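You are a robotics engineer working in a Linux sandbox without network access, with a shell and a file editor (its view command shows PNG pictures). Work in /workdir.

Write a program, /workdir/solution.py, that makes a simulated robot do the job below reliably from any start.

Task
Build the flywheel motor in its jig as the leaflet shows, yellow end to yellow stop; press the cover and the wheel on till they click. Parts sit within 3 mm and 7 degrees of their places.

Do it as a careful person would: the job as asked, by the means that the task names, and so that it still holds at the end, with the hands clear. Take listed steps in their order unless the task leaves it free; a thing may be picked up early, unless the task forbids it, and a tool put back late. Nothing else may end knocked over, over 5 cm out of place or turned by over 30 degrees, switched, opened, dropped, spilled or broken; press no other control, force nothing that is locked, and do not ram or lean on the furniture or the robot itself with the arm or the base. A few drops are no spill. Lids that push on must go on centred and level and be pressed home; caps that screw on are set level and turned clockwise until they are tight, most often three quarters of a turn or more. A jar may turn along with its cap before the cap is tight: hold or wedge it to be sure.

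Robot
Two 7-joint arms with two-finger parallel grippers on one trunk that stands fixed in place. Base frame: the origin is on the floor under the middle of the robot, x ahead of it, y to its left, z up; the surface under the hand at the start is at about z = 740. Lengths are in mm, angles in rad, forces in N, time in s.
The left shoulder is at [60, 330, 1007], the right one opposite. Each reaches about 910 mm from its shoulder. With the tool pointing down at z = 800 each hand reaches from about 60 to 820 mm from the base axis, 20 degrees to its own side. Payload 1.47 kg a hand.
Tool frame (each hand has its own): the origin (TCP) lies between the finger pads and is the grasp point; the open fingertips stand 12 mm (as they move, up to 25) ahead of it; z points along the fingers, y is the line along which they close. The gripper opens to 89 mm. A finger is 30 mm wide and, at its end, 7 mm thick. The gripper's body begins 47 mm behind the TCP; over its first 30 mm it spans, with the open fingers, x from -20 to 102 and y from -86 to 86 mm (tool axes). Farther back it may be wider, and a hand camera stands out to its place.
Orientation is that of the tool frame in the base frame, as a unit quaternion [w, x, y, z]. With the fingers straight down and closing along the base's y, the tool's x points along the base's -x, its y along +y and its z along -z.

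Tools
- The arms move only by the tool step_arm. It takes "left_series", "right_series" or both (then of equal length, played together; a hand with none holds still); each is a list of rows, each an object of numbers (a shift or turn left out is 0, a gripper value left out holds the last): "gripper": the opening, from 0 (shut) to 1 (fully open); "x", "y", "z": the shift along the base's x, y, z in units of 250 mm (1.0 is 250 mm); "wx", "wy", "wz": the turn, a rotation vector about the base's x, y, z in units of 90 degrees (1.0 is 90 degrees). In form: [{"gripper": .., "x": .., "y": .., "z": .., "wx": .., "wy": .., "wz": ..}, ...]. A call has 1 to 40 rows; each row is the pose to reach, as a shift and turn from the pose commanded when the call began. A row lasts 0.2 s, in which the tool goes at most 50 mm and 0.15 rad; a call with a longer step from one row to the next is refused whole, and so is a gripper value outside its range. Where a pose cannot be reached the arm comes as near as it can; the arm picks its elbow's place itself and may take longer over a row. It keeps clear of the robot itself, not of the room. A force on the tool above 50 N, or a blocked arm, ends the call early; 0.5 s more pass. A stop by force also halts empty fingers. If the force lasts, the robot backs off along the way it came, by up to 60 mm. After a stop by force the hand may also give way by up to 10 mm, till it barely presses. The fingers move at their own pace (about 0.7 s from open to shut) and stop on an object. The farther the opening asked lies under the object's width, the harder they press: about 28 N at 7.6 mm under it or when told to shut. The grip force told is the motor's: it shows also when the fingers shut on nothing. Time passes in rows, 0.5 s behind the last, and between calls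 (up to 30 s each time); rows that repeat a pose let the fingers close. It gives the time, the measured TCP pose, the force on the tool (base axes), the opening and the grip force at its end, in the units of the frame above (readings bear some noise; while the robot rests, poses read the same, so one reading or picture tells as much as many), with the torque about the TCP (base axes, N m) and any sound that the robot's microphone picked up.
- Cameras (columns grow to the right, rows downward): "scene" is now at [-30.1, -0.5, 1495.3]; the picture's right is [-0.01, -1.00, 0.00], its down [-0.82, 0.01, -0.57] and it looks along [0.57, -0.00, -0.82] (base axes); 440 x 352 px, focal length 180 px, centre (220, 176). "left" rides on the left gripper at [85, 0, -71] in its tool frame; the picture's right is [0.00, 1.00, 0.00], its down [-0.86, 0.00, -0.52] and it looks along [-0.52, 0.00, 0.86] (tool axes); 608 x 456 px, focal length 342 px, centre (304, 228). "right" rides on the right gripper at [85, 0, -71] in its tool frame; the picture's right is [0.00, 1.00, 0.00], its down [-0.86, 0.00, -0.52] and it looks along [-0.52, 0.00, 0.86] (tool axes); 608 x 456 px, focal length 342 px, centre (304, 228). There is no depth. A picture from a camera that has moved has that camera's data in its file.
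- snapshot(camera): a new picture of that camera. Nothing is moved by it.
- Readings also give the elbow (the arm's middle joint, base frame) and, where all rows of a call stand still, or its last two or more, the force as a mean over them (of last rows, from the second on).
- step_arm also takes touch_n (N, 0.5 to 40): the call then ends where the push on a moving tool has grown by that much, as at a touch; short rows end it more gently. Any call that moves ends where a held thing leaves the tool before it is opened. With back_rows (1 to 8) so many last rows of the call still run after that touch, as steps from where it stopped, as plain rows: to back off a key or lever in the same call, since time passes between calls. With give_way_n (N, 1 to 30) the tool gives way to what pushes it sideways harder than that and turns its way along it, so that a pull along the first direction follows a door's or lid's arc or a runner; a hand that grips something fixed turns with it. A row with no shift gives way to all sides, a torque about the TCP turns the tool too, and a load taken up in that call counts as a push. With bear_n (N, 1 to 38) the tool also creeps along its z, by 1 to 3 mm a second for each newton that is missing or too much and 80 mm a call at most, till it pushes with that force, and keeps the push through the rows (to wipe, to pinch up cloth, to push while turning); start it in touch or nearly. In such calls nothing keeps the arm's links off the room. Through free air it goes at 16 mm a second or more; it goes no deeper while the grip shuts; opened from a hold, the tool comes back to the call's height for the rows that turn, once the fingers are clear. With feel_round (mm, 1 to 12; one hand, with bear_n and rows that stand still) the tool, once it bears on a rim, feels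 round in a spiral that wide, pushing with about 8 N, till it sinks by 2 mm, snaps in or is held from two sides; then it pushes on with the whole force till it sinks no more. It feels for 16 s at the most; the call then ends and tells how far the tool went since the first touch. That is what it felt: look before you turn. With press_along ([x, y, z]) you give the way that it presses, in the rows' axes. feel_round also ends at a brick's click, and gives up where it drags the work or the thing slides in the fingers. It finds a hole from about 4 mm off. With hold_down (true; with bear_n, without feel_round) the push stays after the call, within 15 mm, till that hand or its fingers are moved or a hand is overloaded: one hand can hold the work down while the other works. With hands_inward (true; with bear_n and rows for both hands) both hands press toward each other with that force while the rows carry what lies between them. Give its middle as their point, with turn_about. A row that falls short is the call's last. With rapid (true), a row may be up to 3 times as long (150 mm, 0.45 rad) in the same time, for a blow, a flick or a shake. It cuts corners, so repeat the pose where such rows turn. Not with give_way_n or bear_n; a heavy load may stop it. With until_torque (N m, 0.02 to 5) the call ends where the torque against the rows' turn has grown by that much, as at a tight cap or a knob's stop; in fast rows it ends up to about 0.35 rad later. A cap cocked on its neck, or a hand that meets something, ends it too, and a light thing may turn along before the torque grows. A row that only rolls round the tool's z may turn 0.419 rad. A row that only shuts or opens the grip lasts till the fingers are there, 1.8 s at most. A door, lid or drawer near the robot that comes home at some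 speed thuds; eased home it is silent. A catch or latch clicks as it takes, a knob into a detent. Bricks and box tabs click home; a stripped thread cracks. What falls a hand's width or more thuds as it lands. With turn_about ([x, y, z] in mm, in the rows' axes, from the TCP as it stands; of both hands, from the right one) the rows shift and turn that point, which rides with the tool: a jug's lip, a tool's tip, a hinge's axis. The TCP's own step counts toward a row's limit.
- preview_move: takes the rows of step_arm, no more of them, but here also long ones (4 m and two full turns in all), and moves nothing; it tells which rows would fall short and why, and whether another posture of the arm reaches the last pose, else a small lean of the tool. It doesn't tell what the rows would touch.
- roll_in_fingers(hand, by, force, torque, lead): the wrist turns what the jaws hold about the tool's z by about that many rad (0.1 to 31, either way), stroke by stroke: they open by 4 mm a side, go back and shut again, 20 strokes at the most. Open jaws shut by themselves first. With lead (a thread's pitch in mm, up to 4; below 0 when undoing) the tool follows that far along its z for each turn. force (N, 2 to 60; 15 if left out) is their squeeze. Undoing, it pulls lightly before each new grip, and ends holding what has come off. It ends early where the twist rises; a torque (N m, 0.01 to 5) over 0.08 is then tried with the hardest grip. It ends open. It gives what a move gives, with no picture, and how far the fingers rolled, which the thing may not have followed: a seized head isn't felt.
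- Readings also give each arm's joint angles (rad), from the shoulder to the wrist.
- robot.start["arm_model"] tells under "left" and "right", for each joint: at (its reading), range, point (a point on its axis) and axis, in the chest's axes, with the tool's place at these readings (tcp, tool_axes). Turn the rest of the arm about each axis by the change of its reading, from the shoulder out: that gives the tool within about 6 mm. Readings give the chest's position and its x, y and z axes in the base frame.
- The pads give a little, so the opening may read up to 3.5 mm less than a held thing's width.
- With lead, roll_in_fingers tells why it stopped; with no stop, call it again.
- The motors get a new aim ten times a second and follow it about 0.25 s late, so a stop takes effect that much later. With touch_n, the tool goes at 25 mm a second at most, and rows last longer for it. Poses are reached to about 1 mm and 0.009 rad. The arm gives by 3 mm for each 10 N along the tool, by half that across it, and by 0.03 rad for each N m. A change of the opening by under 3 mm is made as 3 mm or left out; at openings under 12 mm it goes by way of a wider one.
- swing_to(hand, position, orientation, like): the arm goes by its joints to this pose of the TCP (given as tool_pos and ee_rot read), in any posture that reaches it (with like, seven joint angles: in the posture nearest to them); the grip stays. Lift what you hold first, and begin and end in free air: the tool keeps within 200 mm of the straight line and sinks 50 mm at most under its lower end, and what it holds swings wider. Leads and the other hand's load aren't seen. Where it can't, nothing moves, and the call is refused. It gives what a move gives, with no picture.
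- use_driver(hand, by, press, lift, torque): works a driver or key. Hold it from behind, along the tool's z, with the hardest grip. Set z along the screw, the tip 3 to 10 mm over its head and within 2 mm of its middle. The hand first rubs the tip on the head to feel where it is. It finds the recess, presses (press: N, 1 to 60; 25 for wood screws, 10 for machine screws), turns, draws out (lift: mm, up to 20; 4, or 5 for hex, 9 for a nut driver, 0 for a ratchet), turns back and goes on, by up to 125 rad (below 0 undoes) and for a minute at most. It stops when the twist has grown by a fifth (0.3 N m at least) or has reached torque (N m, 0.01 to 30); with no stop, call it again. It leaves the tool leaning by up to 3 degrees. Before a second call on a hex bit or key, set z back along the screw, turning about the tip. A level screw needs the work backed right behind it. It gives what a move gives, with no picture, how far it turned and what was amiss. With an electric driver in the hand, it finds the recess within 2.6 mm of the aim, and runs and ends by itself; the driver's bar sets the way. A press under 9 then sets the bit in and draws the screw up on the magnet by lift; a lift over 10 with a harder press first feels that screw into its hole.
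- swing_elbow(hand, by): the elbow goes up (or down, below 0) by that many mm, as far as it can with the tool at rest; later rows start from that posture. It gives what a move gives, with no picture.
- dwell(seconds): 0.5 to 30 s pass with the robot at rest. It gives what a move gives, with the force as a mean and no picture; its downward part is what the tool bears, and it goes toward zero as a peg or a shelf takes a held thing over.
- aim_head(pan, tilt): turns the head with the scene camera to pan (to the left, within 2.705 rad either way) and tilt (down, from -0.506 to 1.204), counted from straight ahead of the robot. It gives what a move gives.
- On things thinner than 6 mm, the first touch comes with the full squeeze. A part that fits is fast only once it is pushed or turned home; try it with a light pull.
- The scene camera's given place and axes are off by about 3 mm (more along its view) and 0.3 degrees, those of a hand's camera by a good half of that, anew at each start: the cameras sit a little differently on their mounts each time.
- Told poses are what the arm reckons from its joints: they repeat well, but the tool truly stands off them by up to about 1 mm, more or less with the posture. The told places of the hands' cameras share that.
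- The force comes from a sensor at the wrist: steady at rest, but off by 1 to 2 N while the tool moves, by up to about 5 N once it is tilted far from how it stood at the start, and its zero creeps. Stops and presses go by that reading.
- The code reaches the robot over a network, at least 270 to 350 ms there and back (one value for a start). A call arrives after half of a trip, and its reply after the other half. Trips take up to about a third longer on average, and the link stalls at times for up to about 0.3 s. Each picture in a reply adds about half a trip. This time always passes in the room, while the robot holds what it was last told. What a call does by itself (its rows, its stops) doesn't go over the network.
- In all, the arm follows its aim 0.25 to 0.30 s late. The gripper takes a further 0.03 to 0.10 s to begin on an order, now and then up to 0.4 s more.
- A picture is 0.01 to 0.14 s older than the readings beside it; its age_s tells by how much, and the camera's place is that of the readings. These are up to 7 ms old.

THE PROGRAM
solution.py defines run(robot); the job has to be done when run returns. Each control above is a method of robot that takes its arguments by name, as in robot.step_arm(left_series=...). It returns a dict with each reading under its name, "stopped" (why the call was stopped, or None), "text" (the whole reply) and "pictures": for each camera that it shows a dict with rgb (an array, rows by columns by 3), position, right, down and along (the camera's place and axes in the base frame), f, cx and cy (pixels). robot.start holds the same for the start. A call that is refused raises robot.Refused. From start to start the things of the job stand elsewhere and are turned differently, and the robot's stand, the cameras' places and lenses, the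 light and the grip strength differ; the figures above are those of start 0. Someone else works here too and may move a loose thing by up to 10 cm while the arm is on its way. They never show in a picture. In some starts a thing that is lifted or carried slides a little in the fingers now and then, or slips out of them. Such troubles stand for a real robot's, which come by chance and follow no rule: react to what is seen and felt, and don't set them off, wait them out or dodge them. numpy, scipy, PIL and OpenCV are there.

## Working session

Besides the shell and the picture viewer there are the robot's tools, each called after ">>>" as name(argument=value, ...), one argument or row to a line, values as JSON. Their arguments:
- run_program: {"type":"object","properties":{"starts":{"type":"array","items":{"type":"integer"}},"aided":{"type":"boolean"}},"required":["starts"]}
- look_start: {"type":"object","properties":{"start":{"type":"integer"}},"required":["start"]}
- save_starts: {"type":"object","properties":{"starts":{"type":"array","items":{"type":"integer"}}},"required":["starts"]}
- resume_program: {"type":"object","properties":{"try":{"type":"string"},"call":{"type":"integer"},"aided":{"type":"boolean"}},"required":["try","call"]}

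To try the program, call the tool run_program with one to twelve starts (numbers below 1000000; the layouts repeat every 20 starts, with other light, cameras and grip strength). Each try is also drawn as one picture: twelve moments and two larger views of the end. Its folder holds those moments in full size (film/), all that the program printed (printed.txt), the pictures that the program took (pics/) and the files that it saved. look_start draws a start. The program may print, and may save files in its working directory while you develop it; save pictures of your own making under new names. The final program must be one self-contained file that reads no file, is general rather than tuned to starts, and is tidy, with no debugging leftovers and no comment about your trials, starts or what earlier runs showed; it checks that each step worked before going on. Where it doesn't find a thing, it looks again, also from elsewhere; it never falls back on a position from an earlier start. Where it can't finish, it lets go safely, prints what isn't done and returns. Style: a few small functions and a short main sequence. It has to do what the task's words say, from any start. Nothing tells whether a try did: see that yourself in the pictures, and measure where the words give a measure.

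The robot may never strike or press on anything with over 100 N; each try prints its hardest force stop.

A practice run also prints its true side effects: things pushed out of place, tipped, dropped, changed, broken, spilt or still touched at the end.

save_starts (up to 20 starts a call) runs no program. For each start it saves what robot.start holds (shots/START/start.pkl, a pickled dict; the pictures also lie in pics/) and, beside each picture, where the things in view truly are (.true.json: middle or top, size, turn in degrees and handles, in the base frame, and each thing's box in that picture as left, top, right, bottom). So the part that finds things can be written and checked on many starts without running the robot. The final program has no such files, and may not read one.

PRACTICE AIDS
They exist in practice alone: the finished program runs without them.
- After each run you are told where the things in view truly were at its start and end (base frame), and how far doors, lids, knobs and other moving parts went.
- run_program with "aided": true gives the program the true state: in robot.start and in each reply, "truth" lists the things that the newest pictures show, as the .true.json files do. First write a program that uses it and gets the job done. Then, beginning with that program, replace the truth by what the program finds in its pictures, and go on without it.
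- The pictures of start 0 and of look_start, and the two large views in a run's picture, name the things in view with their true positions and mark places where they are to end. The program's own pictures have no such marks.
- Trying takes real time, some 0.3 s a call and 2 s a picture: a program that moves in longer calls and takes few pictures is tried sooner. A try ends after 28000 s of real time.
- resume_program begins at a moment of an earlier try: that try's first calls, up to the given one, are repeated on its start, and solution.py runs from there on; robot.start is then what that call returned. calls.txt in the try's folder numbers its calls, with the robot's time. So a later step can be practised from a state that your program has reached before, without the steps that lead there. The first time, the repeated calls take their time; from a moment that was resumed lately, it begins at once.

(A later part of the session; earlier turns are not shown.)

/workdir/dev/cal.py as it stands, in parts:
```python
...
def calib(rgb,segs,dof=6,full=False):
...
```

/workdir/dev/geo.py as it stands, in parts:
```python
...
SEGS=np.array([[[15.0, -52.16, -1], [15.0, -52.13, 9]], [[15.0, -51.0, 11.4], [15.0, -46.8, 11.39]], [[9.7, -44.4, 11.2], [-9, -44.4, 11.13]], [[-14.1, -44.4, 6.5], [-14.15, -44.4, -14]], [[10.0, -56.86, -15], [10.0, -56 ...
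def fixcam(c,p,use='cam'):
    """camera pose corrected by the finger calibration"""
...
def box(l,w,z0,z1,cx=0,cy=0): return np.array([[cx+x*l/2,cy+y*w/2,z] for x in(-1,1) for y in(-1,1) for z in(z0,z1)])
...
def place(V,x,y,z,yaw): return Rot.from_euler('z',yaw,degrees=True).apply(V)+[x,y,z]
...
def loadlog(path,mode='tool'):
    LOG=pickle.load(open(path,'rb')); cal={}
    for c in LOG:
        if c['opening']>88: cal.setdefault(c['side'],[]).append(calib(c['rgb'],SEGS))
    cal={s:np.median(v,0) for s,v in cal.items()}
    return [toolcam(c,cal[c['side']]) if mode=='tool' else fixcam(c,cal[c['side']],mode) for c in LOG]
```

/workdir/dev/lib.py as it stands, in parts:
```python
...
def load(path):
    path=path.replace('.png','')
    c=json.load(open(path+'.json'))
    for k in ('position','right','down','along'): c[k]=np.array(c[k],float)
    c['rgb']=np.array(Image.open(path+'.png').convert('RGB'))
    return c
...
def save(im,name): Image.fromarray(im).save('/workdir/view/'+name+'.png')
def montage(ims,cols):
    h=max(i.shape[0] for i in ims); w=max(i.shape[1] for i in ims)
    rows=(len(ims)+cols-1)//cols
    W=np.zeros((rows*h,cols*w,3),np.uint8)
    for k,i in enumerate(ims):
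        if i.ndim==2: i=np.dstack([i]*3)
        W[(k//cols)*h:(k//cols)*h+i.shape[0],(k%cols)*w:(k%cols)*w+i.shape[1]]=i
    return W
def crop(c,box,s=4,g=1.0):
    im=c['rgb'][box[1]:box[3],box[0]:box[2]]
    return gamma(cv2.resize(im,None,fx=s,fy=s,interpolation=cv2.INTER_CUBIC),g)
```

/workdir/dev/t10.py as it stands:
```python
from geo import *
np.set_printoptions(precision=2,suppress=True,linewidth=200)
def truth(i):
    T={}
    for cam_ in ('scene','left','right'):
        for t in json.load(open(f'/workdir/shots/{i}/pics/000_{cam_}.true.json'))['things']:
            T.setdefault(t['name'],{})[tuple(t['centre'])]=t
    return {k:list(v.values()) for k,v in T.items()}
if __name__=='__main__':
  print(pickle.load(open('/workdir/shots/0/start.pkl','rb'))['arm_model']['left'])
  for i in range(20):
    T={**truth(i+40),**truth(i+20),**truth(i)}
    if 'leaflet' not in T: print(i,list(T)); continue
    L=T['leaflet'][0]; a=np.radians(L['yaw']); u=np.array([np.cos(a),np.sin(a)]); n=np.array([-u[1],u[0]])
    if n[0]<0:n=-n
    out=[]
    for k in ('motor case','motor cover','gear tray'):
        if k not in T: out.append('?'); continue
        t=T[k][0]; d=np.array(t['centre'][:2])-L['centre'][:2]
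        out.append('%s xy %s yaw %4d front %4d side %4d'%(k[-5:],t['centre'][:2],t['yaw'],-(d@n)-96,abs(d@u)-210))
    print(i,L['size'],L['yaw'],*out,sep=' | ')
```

```bash
cd /workdir/dev; cat > t12.py <<'E'
from geo import *
L=loadlog('../runs/007_start2/log.pkl'); L8=loadlog('../runs/008_start2/log.pkl') if 0 else pickle.load(open('../runs/008_start2/log.pkl','rb'))
ims=[crop(L[9],(200,70,400,230),3,0.7),crop(L[9],(200,210,400,370),3,0.7),crop(L[7],(200,0,400,160),3,0.7),crop(L[7],(200,150,400,310),3,0.7),
crop(L[13],(240,220,360,340),4,0.7)]+[crop(L8[i],(240,220,360,340),4,0.7) for i in (4,14,19,15)]
save(montage(ims,3),'a')
E
python t12.py
```

```text
(no output)
```

View /workdir/view/a.png

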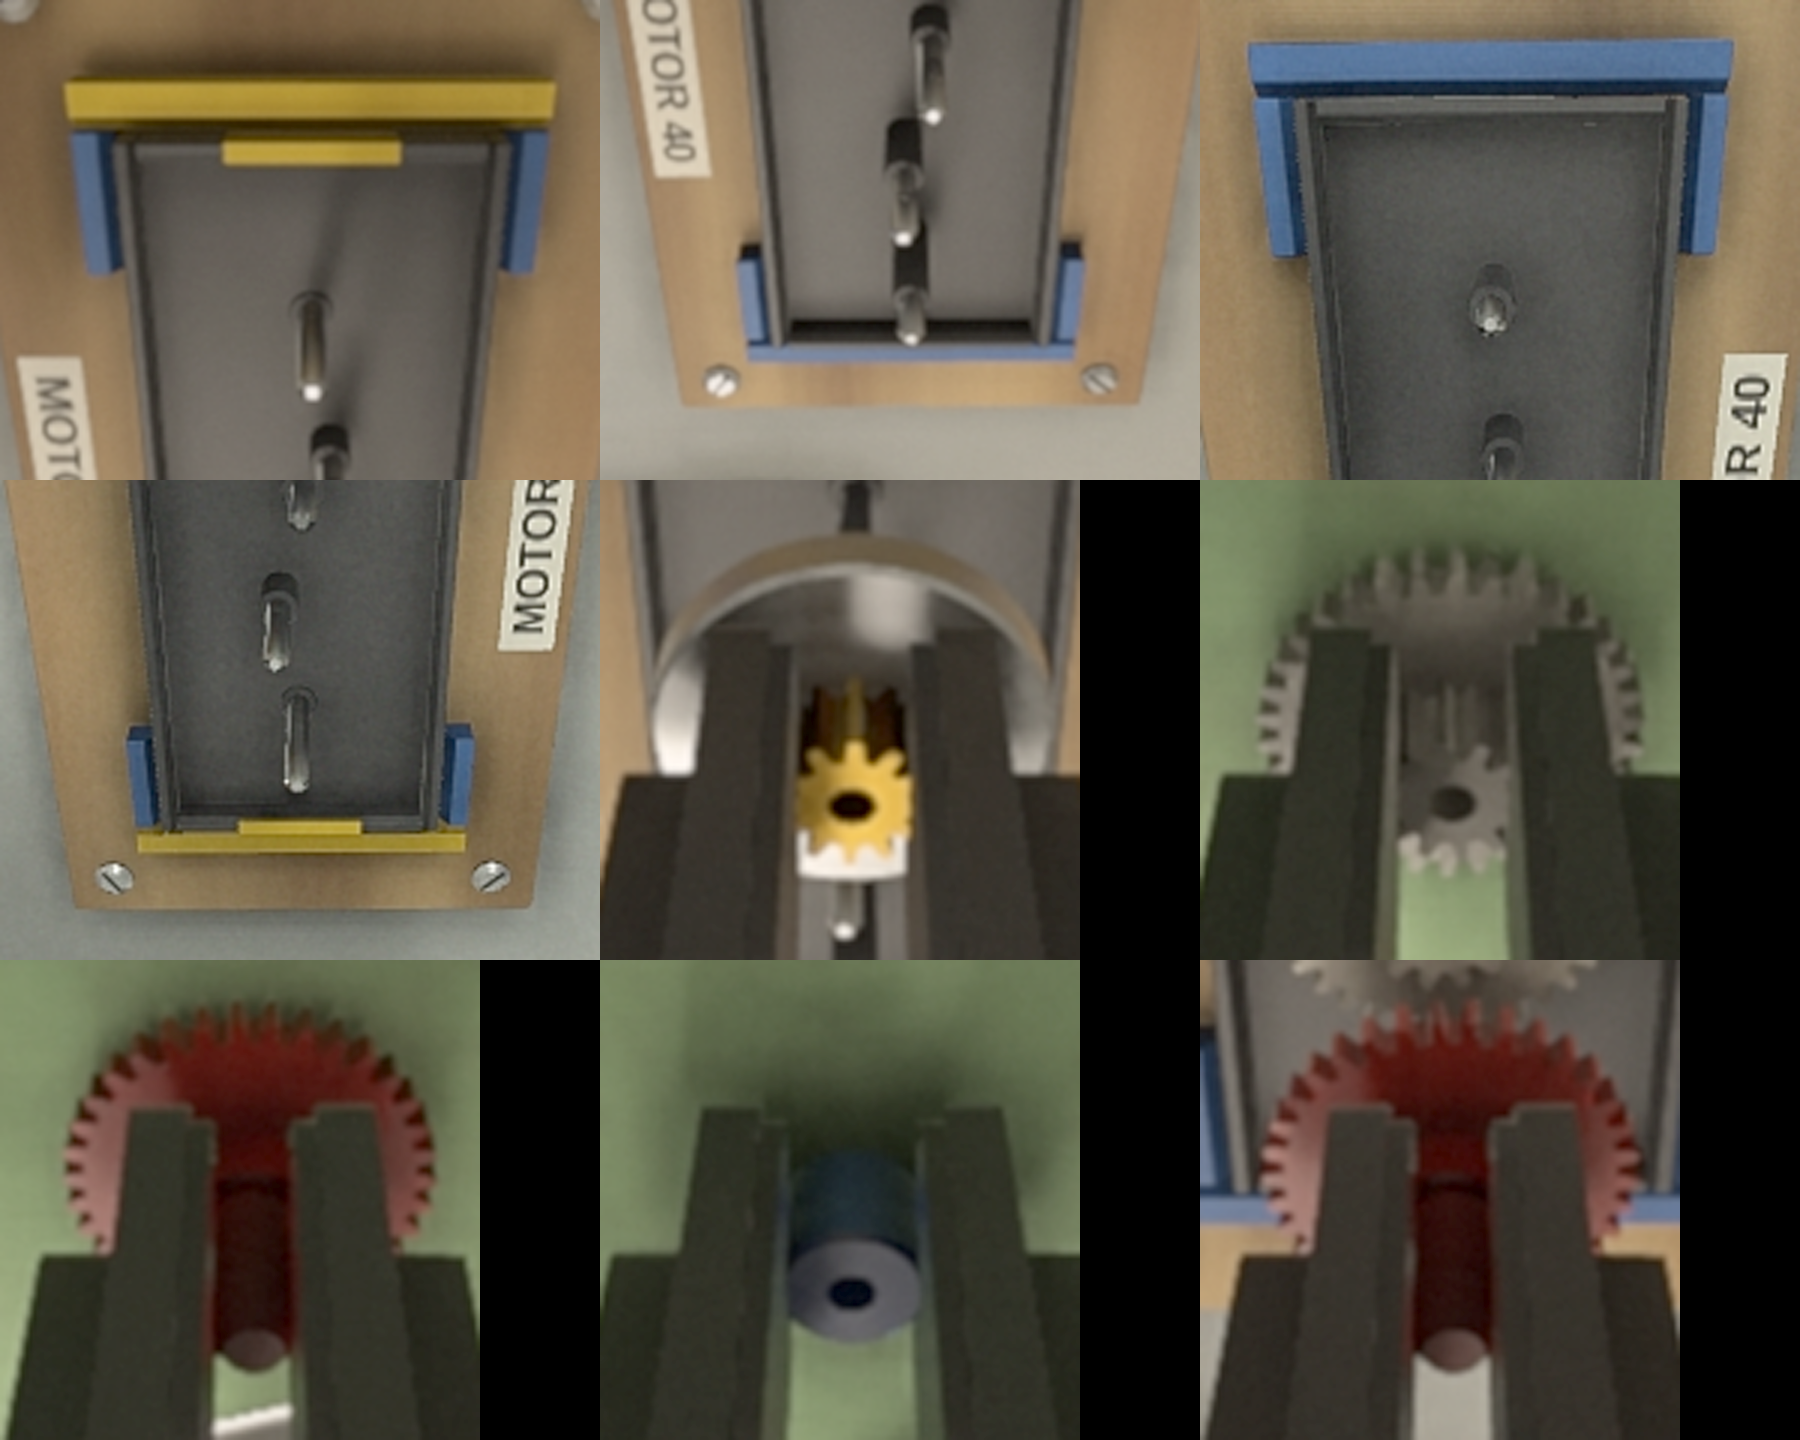

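```bash
mkdir -p /workdir/src; cd /workdir/src; cat > see.py <<'E'
"""Builds the flywheel motor in its jig: case, flywheel, gears, collar, cover, wheel.

Lengths are in mm, yaws in degrees. A pose is [x, y, z, yaw], z being the thing's underside.
"""
from collections import namedtuple

import cv2
import numpy as np
from scipy.ndimage import map_coordinates
from scipy.optimize import least_squares
from scipy.spatial.transform import Rotation

# ------------------------------------------------------------------ the things

TABLE, MAT, PLATE = 740.0, 744.0, 750.0
PINS = [(-33.8, 0.0), (-11.2, 3.1), (11.3, -1.2), (33.9, 0.0)]

# A patch of one tint: its height on the thing, its size (a diameter, or length and width), and
# the widths of the bands inside and outside its edge that are compared.
Patch = namedtuple("Patch", "tint height size inside outside")

LOOKS = {
    "jig": [Patch("wood", 10, (175, 99), 18, 12)],
    "tray": [Patch("green", 4, (190, 160), 80, 20)],
    "case": [Patch("dark", 7, (120, 54), 27, 14)],
    "cover": [Patch("haze", 20, (116, 52), 26, 14)],
    "flywheel": [Patch("yellow", 12, 13, 7, 10)],
    "gear": [Patch("white", 4, 34, 17, 7), Patch("plain", 12, 12, 6, 0)],
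    "drive gear": [Patch("red", 4, 34, 17, 7)],
    "collar": [Patch("blue", 8, 14, 7, 6)],
    "wheel": [Patch("yellow", 15, 27, 14, 8), Patch("dark", 15, 44, 7, 0)],
}

# ------------------------------------------------------------------ pictures

# Each tint maps the logs of red/green, blue/green and brightness, less the table's, to 0..1.
TINTS = {
    "wood": lambda r, b, l: (r - b - 0.15) / 0.25,
    "green": lambda r, b, l: np.minimum(-r, -b) / 0.1 - 0.3,
    "dark": lambda r, b, l: (-l - 0.2) / 0.45,
    "haze": lambda r, b, l: np.minimum((b - r + 0.03) / 0.13, (l + 0.7) / 0.2),
    "yellow": lambda r, b, l: np.minimum((r - b - 0.3) / 0.3, (0.6 - r) / 0.15),
    "white": lambda r, b, l: (l + b) / 0.25,
    "plain": lambda r, b, l: (0.5 - abs(r - b)) / 0.3,
    "red": lambda r, b, l: (r - 0.3) / 0.3,
    "blue": lambda r, b, l: (b - r - 0.15) / 0.35,
}


def turn(yaw):
    return Rotation.from_euler("z", yaw, degrees=True)


def log_colours(rgb):
    logs = np.log(cv2.GaussianBlur(rgb.astype(np.float32), (0, 0), 0.8) + 8)
    return np.dstack([logs[..., 0] - logs[..., 1], logs[..., 2] - logs[..., 1], logs[..., 1]])


class View:
    """A picture with its camera's place and axes (rows: right, down, along)."""

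    def __init__(self, picture, place, axes, table_colour=None):
        self.place, self.axes = np.array(place, float), np.array(axes, float)
        self.f, self.centre = picture["f"], np.array([picture["cx"], picture["cy"]]) - 0.5
        self.colours = log_colours(picture["rgb"])
        if table_colour is None:
            ahead = self.plan(self.colours, [520, 0], TABLE, 250, 4)
            table_colour = np.nanmedian(ahead, (0, 1))
        self.table_colour = table_colour
        self.colours -= table_colour

    def project(self, points):
        seen = (points - self.place) @ self.axes.T
        return self.centre + self.f * seen[..., :2] / np.maximum(seen[..., 2:], 1)

    def tint(self, name):
        return np.clip(TINTS[name](*cv2.split(self.colours)), 0, 1)

    def plan(self, image, middle, z, reach, cell):
        """The image laid on the plane z, indexed [x, y] round middle; NaN out of view."""
        steps = np.arange(-round(reach / cell), round(reach / cell) + 1) * cell
        points = np.stack(np.meshgrid(middle[0] + steps, middle[1] + steps, z, indexing="ij"), -1)
        pixels = self.project(points[:, :, 0]).astype(np.float32)
        return cv2.remap(image, pixels, None, cv2.INTER_LINEAR, borderValue=(np.nan,) * 3)


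def bands(patch, yaw, cell):
    """Averaging kernels for the band inside a patch's edge and for the band outside it."""
    n = int((np.linalg.norm(patch.size) / 2 + patch.outside) / cell) + 1
    x, y = np.mgrid[-n:n + 1, -n:n + 1] * cell
    if np.isscalar(patch.size):
        beyond = np.hypot(x, y) - patch.size / 2
    else:
        along = (x + 1j * y) * np.exp(-1j * np.radians(yaw))
        beyond = np.maximum(abs(along.real) - patch.size[0] / 2, abs(along.imag) - patch.size[1] / 2)
    for low, high in (-patch.inside, 0), (0, patch.outside):
        band = np.clip((beyond - low) / cell + 0.5, 0, 1) - np.clip((beyond - high) / cell + 0.5, 0, 1)
        yield (band / max(band.sum(), 1)).astype(np.float32)


def match(view, patches, near, reach, cell):
    """The best pose within reach of the pose near, and how well it matches (0 to 1)."""
    margin = max(np.linalg.norm(p.size) / 2 + p.outside for p in patches)
    plans = [view.plan(view.tint(p.tint), near, near[2] + p.height, reach + margin, cell) for p in patches]
    n = len(plans[0]) // 2
    offsets = np.mgrid[-n:n + 1, -n:n + 1] * cell
    best, pose = -np.inf, None
    for yaw in [0] if np.isscalar(patches[0].size) else range(0, 180, 5):
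        score = np.where(np.hypot(*offsets) <= reach, np.inf, -1)
        for patch, plan in zip(patches, plans):
            inner, outer = bands(patch, yaw, cell)
            contrast = (cv2.filter2D(np.nan_to_num(plan, nan=0), -1, inner)
                        - cv2.filter2D(np.nan_to_num(plan, nan=1), -1, outer))
            score = np.minimum(score, contrast)
        i, j = np.unravel_index(score.argmax(), score.shape)
        if score[i, j] > best:
            best, pose = score[i, j], np.r_[near[:2] + offsets[:, i, j], near[2], yaw]
    return pose, best
E
cd ../dev; cat > t13.py <<'E'
import sys; sys.path.insert(0,'/workdir/src')
from t10 import *
import see as S, time
names={'tray':'gear tray','case':'motor case','cover':'motor cover','flywheel':'flywheel','gear':'double gear','drive gear':'drive gear','collar':'collar','wheel':'road wheel'}
print({t['foot_top_z'][0] for i in range(60) for t in truth(i).get('motor case',[])})
for i in range(60):
    T=truth(i); c=load(f'/workdir/shots/{i}/pics/000_scene'); t0=time.time()
    v=S.View(c,c['position'],[c['right'],c['down'],c['along']]); out=[]
    for k in ('jig','tray','case','cover'):
        p,s=S.match(v,S.LOOKS[k],np.array([520,0,740.]),520,4)
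        if k=='jig': out.append('jig %s %.2f'%(p[[0,1,3]],s)); continue
        t=T[names[k]][0]; e=np.linalg.norm(p[:2]-t['centre'][:2]); dy=(p[3]-t['yaw']+90)%180-90
        out.append('%s e%3d y%3d %.2f%s'%(k,e,dy,s,' !!!' if e>15 else ''))
    print(i,*out,'%.1fs'%(time.time()-t0),sep=' | ')
E
python t13.py
```

```text
{740.0}
0 | jig [548.  16.  90.] 0.62 | tray e  7 y -1 0.65 | case e  6 y  0 0.82 | cover e 12 y -3 0.35 | 2.7s
1 | jig [544. -36.  90.] 0.63 | tray e  9 y -1 0.64 | case e  6 y  2 0.81 | cover e  6 y  2 0.41 | 2.9s
2 | jig [492. -88.  90.] 0.67 | tray e  8 y  1 0.67 | case e  7 y -1 0.81 | cover e  1 y  1 0.41 | 3.0s
3 | jig [592.   8.  90.] 0.64 | tray e  8 y -1 0.62 | case e  9 y -1 0.68 | cover e  2 y  6 0.36 | 2.5s
4 | jig [592.  12.  90.] 0.66 | tray e  6 y  0 0.60 | case e  7 y  1 0.82 | cover e 11 y  1 0.34 | 2.4s
5 | jig [548. 100.  90.] 0.60 | tray e  8 y  0 0.59 | case e 11 y -1 0.75 | cover e 10 y  2 0.33 | 2.8s
6 | jig [548.  60.  90.] 0.63 | tray e  3 y  2 0.63 | case e  4 y -1 0.73 | cover e  1 y -6 0.37 | 2.2s
7 | jig [496.  16.  90.] 0.63 | tray e  3 y  3 0.60 | case e  7 y  2 0.79 | cover e  7 y  1 0.38 | 2.6s
8 | jig [592.  64.  90.] 0.64 | tray e  8 y -1 0.65 | case e  8 y -2 0.79 | cover e  5 y  1 0.42 | 2.1s
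9 | jig [544. -92.  90.] 0.61 | tray e  4 y  1 0.59 | case e  6 y -1 0.83 | cover e  3 y -2 0.35 | 2.0s
10 | jig [552.   8.  90.] 0.66 | tray e 25 y-90 0.57 !!! | case e  1 y -4 0.66 | cover e  7 y  1 0.36 | 2.3s
11 | jig [548.   8.  90.] 0.65 | tray e  2 y  2 0.64 | case e  5 y -1 0.76 | cover e  2 y  4 0.37 | 2.1s
12 | jig [596.  12.  90.] 0.58 | tray e 30 y 89 0.58 !!! | case e  7 y  3 0.72 | cover e  7 y  2 0.33 | 2.7s
13 | jig [544.  60.  90.] 0.64 | tray e  4 y  1 0.60 | case e  3 y -1 0.84 | cover e  9 y -2 0.36 | 2.6s
14 | jig [596.  12.  90.] 0.62 | tray e  4 y -2 0.59 | case e718 y-34 0.66 !!! | cover e  7 y -1 0.36 | 2.4s
15 | jig [548. -92.  90.] 0.64 | tray e  1 y  1 0.66 | case e  3 y -1 0.79 | cover e  5 y  0 0.37 | 2.5s
16 | jig [544. -44.  90.] 0.67 | tray e  5 y  2 0.61 | case e  8 y  1 0.80 | cover e  3 y  0 0.35 | 2.5s
17 | jig [544. -40.  90.] 0.63 | tray e 10 y  3 0.60 | case e  5 y  1 0.80 | cover e  3 y  1 0.37 | 2.9s
18 | jig [592.   4.  90.] 0.59 | tray e  9 y  0 0.60 | case e 10 y -1 0.84 | cover e 11 y-36 0.36 | 3.0s
19 | jig [548. -40.  90.] 0.63 | tray e  2 y  1 0.61 | case e  3 y -3 0.83 | cover e  6 y  0 0.35 | 2.8s
20 | jig [544.   4.  90.] 0.65 | tray e  7 y -1 0.64 | case e  5 y  0 0.83 | cover e  2 y -3 0.37 | 2.7s
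21 | jig [552. -36.  90.] 0.64 | tray e  7 y -1 0.65 | case e  8 y  2 0.74 | cover e 23 y  2 0.36 !!! | 2.2s
22 | jig [492. -88.  90.] 0.65 | tray e  8 y  1 0.64 | case e  3 y -1 0.83 | cover e  2 y  1 0.40 | 2.8s
23 | jig [600.   8.  90.] 0.64 | tray e  2 y -1 0.64 | case e  4 y -1 0.80 | cover e  3 y  1 0.37 | 2.7s
24 | jig [596.   8.  90.] 0.63 | tray e  2 y  0 0.63 | case e  4 y  1 0.81 | cover e 14 y  1 0.35 | 2.0s
25 | jig [552. 116.  90.] 0.64 | tray e  8 y  0 0.59 | case e  5 y -1 0.73 | cover e 10 y  2 0.36 | 2.5s
26 | jig [548.  60.  90.] 0.62 | tray e  8 y  2 0.61 | case e  4 y -1 0.75 | cover e  4 y -1 0.35 | 2.1s
27 | jig [496.   8.  90.] 0.65 | tray e  2 y -2 0.64 | case e  4 y  2 0.79 | cover e  2 y  1 0.37 | 2.3s
28 | jig [588.  60.  90.] 0.67 | tray e 12 y -1 0.65 | case e 11 y -2 0.79 | cover e  4 y  1 0.42 | 2.8s
29 | jig [548. -92.  90.] 0.61 | tray e  4 y  1 0.61 | case e  2 y -1 0.70 | cover e  2 y -2 0.36 | 2.1s
30 | jig [552.   8.  90.] 0.63 | tray e  2 y  0 0.60 | case e  1 y  1 0.75 | cover e  7 y -4 0.39 | 2.4s
31 | jig [544.   8.  90.] 0.65 | tray e  7 y  2 0.61 | case e  6 y -1 0.76 | cover e  2 y -1 0.37 | 2.6s
32 | jig [600.  12.  90.] 0.63 | tray e 27 y-81 0.58 !!! | case e  3 y -2 0.76 | cover e  6 y  2 0.33 | 2.6s
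33 | jig [548.  56.  90.] 0.59 | tray e  2 y  1 0.59 | case e  1 y -1 0.83 | cover e  7 y  3 0.33 | 2.4s
34 | jig [592.   4.  90.] 0.63 | tray e  7 y  3 0.61 | case e701 y-34 0.64 !!! | cover e  1 y -1 0.38 | 2.7s
35 | jig [548. -88.  90.] 0.64 | tray e  8 y  1 0.66 | case e  3 y -1 0.84 | cover e  1 y  0 0.40 | 2.5s
36 | jig [544. -44.  90.] 0.66 | tray e  5 y  2 0.61 | case e  8 y  1 0.71 | cover e  3 y  0 0.38 | 1.9s
37 | jig [548. -40.  90.] 0.64 | tray e  1 y  3 0.63 | case e  5 y  1 0.69 | cover e  3 y -4 0.41 | 2.1s
38 | jig [600.   8.  90.] 0.62 | tray e  1 y  0 0.60 | case e  2 y -1 0.83 | cover e  2 y-21 0.38 | 2.1s
39 | jig [540. -44.  90.] 0.64 | tray e 10 y  1 0.59 | case e  5 y -3 0.84 | cover e  2 y  0 0.38 | 2.4s
40 | jig [552.   8.  90.] 0.64 | tray e  1 y -1 0.64 | case e  7 y  0 0.80 | cover e 14 y -3 0.34 | 2.7s
41 | jig [540. -36.  90.] 0.67 | tray e  9 y -1 0.65 | case e  9 y  2 0.83 | cover e  6 y  2 0.41 | 2.3s
42 | jig [500. -96.  90.] 0.65 | tray e  6 y  1 0.62 | case e  5 y -1 0.76 | cover e  9 y  1 0.36 | 2.3s
43 | jig [592.   8.  90.] 0.65 | tray e  4 y -1 0.62 | case e  8 y -1 0.81 | cover e  2 y  6 0.35 | 2.7s
44 | jig [600.  20.  90.] 0.63 | tray e 10 y  0 0.57 | case e 12 y  1 0.82 | cover e 20 y  1 0.36 !!! | 2.8s
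45 | jig [548. 108.  90.] 0.60 | tray e 24 y-90 0.57 !!! | case e  5 y -1 0.70 | cover e  3 y -3 0.34 | 2.8s
46 | jig [544.  64.  90.] 0.62 | tray e  8 y  2 0.60 | case e  8 y -1 0.77 | cover e  4 y  4 0.36 | 2.7s
47 | jig [492.   4.  90.] 0.65 | tray e  7 y -2 0.62 | case e 13 y  2 0.81 | cover e  7 y  1 0.37 | 2.9s
48 | jig [600.  60.  90.] 0.65 | tray e  1 y -1 0.63 | case e  1 y -2 0.72 | cover e 12 y  1 0.43 | 2.6s
49 | jig [536. -84.  90.] 0.62 | tray e 15 y  1 0.66 !!! | case e 14 y -1 0.69 | cover e  6 y  3 0.34 | 2.8s
50 | jig [544.   8.  90.] 0.64 | tray e  3 y  0 0.62 | case e  3 y  1 0.71 | cover e  3 y -4 0.38 | 2.8s
51 | jig [548.  16.  90.] 0.63 | tray e  8 y -3 0.64 | case e  8 y -1 0.68 | cover e  9 y -1 0.37 | 2.7sTraceback (most recent call last):
  File "/workdir/dev/t13.py", line 12, in <module>
    t=T[names[k]][0]; e=np.linalg.norm(p[:2]-t['centre'][:2]); dy=(p[3]-t['yaw']+90)%180-90
      ~^^^^^^^^^^
KeyError: 'gear tray'
```

```bash
cd /workdir/src; python - <<'E'
s=open('see.py').read()
s=s.replace('''        self.colours -= table_colour
''','''        self.colours -= table_colour

    def hide(self, polygon):
        cv2.fillPoly(self.colours, [np.int32(polygon)], (np.nan,) * 3)
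''')
open('see.py','w').write(s)
E
cd ../dev; cat > t14.py <<'E'
import sys; sys.path.insert(0,'/workdir/src')
from t10 import *
import see as S, time
names={'case':'motor case','cover':'motor cover','flywheel':'flywheel','gear':'double gear','drive gear':'drive gear','collar':'collar','wheel':'road wheel'}
R={}
for i in range(0,60):
  T=truth(i)
  for cn in ('left','right'):
    c=load(f'/workdir/shots/{i}/pics/000_{cn}'); c=fixcam(c,calib(c['rgb'],SEGS))
    v=S.View(c,c['position'],[c['right'],c['down'],c['along']])
    F=np.array([[115,272],[160,272],[190,345],[150,456],[0,456],[0,400]]); v.hide(F); v.hide([608,0]+F*[-1,1])
    for k in names:
        big=k in('case','cover'); z=740. if big else 744.
        ts=T.get(names[k],[]); w=S.View(c,c['position'],[c['right'],c['down'],c['along']]); w.colours=v.colours.copy()
        for t in ts:
            V=place(box(*t['size'][:2],0,t['size'][2]),*t['centre'][:2],z,t['yaw']); uv=project(c,V)
            px=np.round(uv).astype(int)
            if (px>8).all() and (px<[600,448]).all() and np.isfinite(v.colours[px[:,1],px[:,0]]).all():
                p,s=S.match(v,S.LOOKS[k],np.r_[t['centre'][:2],z],20,4 if big else 2)
                R.setdefault((k,'true'),[]).append((s,i,cn,np.linalg.norm(p[:2]-t['centre'][:2])))
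            w.hide(cv2.convexHull(uv.astype(np.float32))[:,0])
        p,s=S.match(w,S.LOOKS[k],np.r_[530,0,z],520,4 if big else 2)
        R.setdefault((k,'false'),[]).append((s,i,cn,p))
for k in sorted(R):
    r=sorted(R[k],key=lambda a:a[0]*(1 if k[1]=='true' else -1))
    print(k,len(r),np.percentile([a[0] for a in r],[0,10,50,90,100]),[(round(float(a[0]),2),a[1],a[2][0],np.round(a[3]).tolist()) for a in r[:4]], 'err',np.percentile([a[3] for a in r],[50,100]) if k[1]=='true' else '')
E
time python t14.py
```

```text
('case', 'false') 120 [0.28 0.32 0.46 0.52 0.59] [(0.59, 52, 'l', [350.0, 92.0, 740.0, 90.0]), (0.57, 13, 'r', [814.0, -48.0, 740.0, 10.0]), (0.56, 0, 'r', [782.0, -144.0, 740.0, 0.0]), (0.55, 41, 'r', [786.0, -152.0, 740.0, 0.0])] err 
('case', 'true') 61 [0.61 0.71 0.79 0.83 0.85] [(0.61, 51, 'l', 4.0), (0.62, 50, 'l', 4.0), (0.63, 11, 'l', 0.0), (0.65, 55, 'l', 0.0)] err [4.   5.66]
('collar', 'false') 120 [0.   0.46 0.51 0.57 0.65] [(0.65, 42, 'r', [908.0, -224.0, 744.0, 0.0]), (0.64, 59, 'l', [982.0, -56.0, 744.0, 0.0]), (0.63, 58, 'r', [1022.0, -92.0, 744.0, 0.0]), (0.62, 26, 'r', [1008.0, 66.0, 744.0, 0.0])] err 
('collar', 'true') 63 [0.66 0.74 0.82 0.86 0.88] [(0.66, 52, 'r', 0.0), (0.68, 5, 'l', 4.0), (0.69, 14, 'l', 0.0), (0.69, 52, 'l', 2.0)] err [2.   8.25]
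('cover', 'false') 120 [0.09 0.11 0.12 0.16 0.2 ] [(0.2, 7, 'r', [1010.0, -12.0, 740.0, 155.0]), (0.2, 47, 'r', [978.0, -112.0, 740.0, 10.0]), (0.2, 35, 'r', [1046.0, -64.0, 740.0, 155.0]), (0.18, 20, 'r', [934.0, -216.0, 740.0, 0.0])] err 
('cover', 'true') 51 [0.42 0.44 0.46 0.49 0.51] [(0.42, 28, 'r', 6.0), (0.43, 48, 'r', 6.0), (0.43, 43, 'l', 4.0), (0.43, 16, 'l', 6.0)] err [4.   8.94]
('drive gear', 'false') 120 [0.   0.02 0.14 0.72 0.79] [(0.79, 59, 'l', [948.0, 102.0, 744.0, 0.0]), (0.76, 27, 'l', [940.0, 18.0, 744.0, 0.0]), (0.75, 19, 'l', [956.0, 92.0, 744.0, 0.0]), (0.75, 53, 'l', [990.0, 142.0, 744.0, 0.0])] err 
('drive gear', 'true') 59 [0.84 0.87 0.89 0.91 0.92] [(0.84, 52, 'l', 4.0), (0.86, 37, 'r', 2.0), (0.86, 32, 'r', 2.0), (0.86, 17, 'r', 3.0)] err [ 2. 12.]
('flywheel', 'false') 120 [0.43 0.56 0.67 0.83 0.87] [(0.87, 15, 'l', [864.0, 56.0, 744.0, 0.0]), (0.85, 39, 'l', [846.0, 174.0, 744.0, 0.0]), (0.85, 33, 'l', [884.0, 232.0, 744.0, 0.0]), (0.85, 21, 'l', [896.0, 112.0, 744.0, 0.0])] err 
('flywheel', 'true') 79 [0.78 0.83 0.86 0.89 0.91] [(0.78, 42, 'r', 2.0), (0.81, 16, 'r', 0.0), (0.81, 33, 'l', 2.0), (0.81, 54, 'l', 0.0)] err [2. 6.]
('gear', 'false') 120 [0.29 0.37 0.42 0.48 0.55] [(0.55, 5, 'r', [874.0, 22.0, 744.0, 0.0]), (0.54, 2, 'r', [802.0, -296.0, 744.0, 0.0]), (0.53, 7, 'r', [822.0, -64.0, 744.0, 0.0]), (0.52, 39, 'r', [880.0, -22.0, 744.0, 0.0])] err 
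('gear', 'true') 134 [0.31 0.62 0.73 0.8  0.87] [(0.31, 24, 'r', 0.0), (0.45, 9, 'l', 3.0), (0.52, 9, 'r', 3.0), (0.52, 23, 'r', 2.0)] err [2. 8.]
('wheel', 'false') 120 [0.22 0.45 0.68 0.75 0.8 ] [(0.8, 42, 'r', [678.0, -338.0, 744.0, 0.0]), (0.79, 33, 'l', [806.0, 266.0, 744.0, 0.0]), (0.78, 2, 'r', [678.0, -334.0, 744.0, 0.0]), (0.78, 24, 'l', [880.0, 164.0, 744.0, 0.0])] err 
('wheel', 'true') 54 [0.66 0.7  0.76 0.81 0.82] [(0.66, 14, 'r', 2.0), (0.67, 37, 'r', 3.0), (0.68, 54, 'r', 2.0), (0.68, 18, 'r', 0.0)] err [ 2.  10.2]
real	3m2.365s
user	2m59.831s
sys	0m3.619s
```

```bash
cd /workdir/dev; cat > t15.py <<'E'
import sys; sys.path.insert(0,'/workdir/src')
from t10 import *
import see as S
ims=[]
for i,cn in ((24,'right'),(9,'left'),(9,'right'),(2,'right')):
    c=load(f'/workdir/shots/{i}/pics/000_{cn}')
    v=S.View(c,c['position'],[c['right'],c['down'],c['along']]); print(v.table_colour)
    ims+=[c['rgb'],np.uint8(255*v.tint('white')),np.uint8(255*v.tint('yellow'))]
save(cv2.resize(montage(ims,3),None,fx=0.8,fy=0.8,interpolation=cv2.INTER_AREA),'a')
W=[]
for i in range(60):
    c=load(f'/workdir/shots/{i}/pics/000_scene'); v=S.View(c,c['position'],[c['right'],c['down'],c['along']])
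    p,s=S.match(v,S.LOOKS['jig'],np.array([550,0,740.]),150,6)
    W.append(np.median(v.plan(v.colours,p,750,16,2),(0,1)))
print(np.percentile(W,[0,50,100],axis=0))
E
python t15.py
```

```text
[ 0.   -0.05  4.95]
[-0.01 -0.04  5.08]
[-0.02 -0.01  5.05]
[ 0.04 -0.13  4.98]
[[ 0.23 -0.35 -0.3 ]
 [ 0.25 -0.33 -0.14]
 [ 0.26 -0.32 -0.05]]
```

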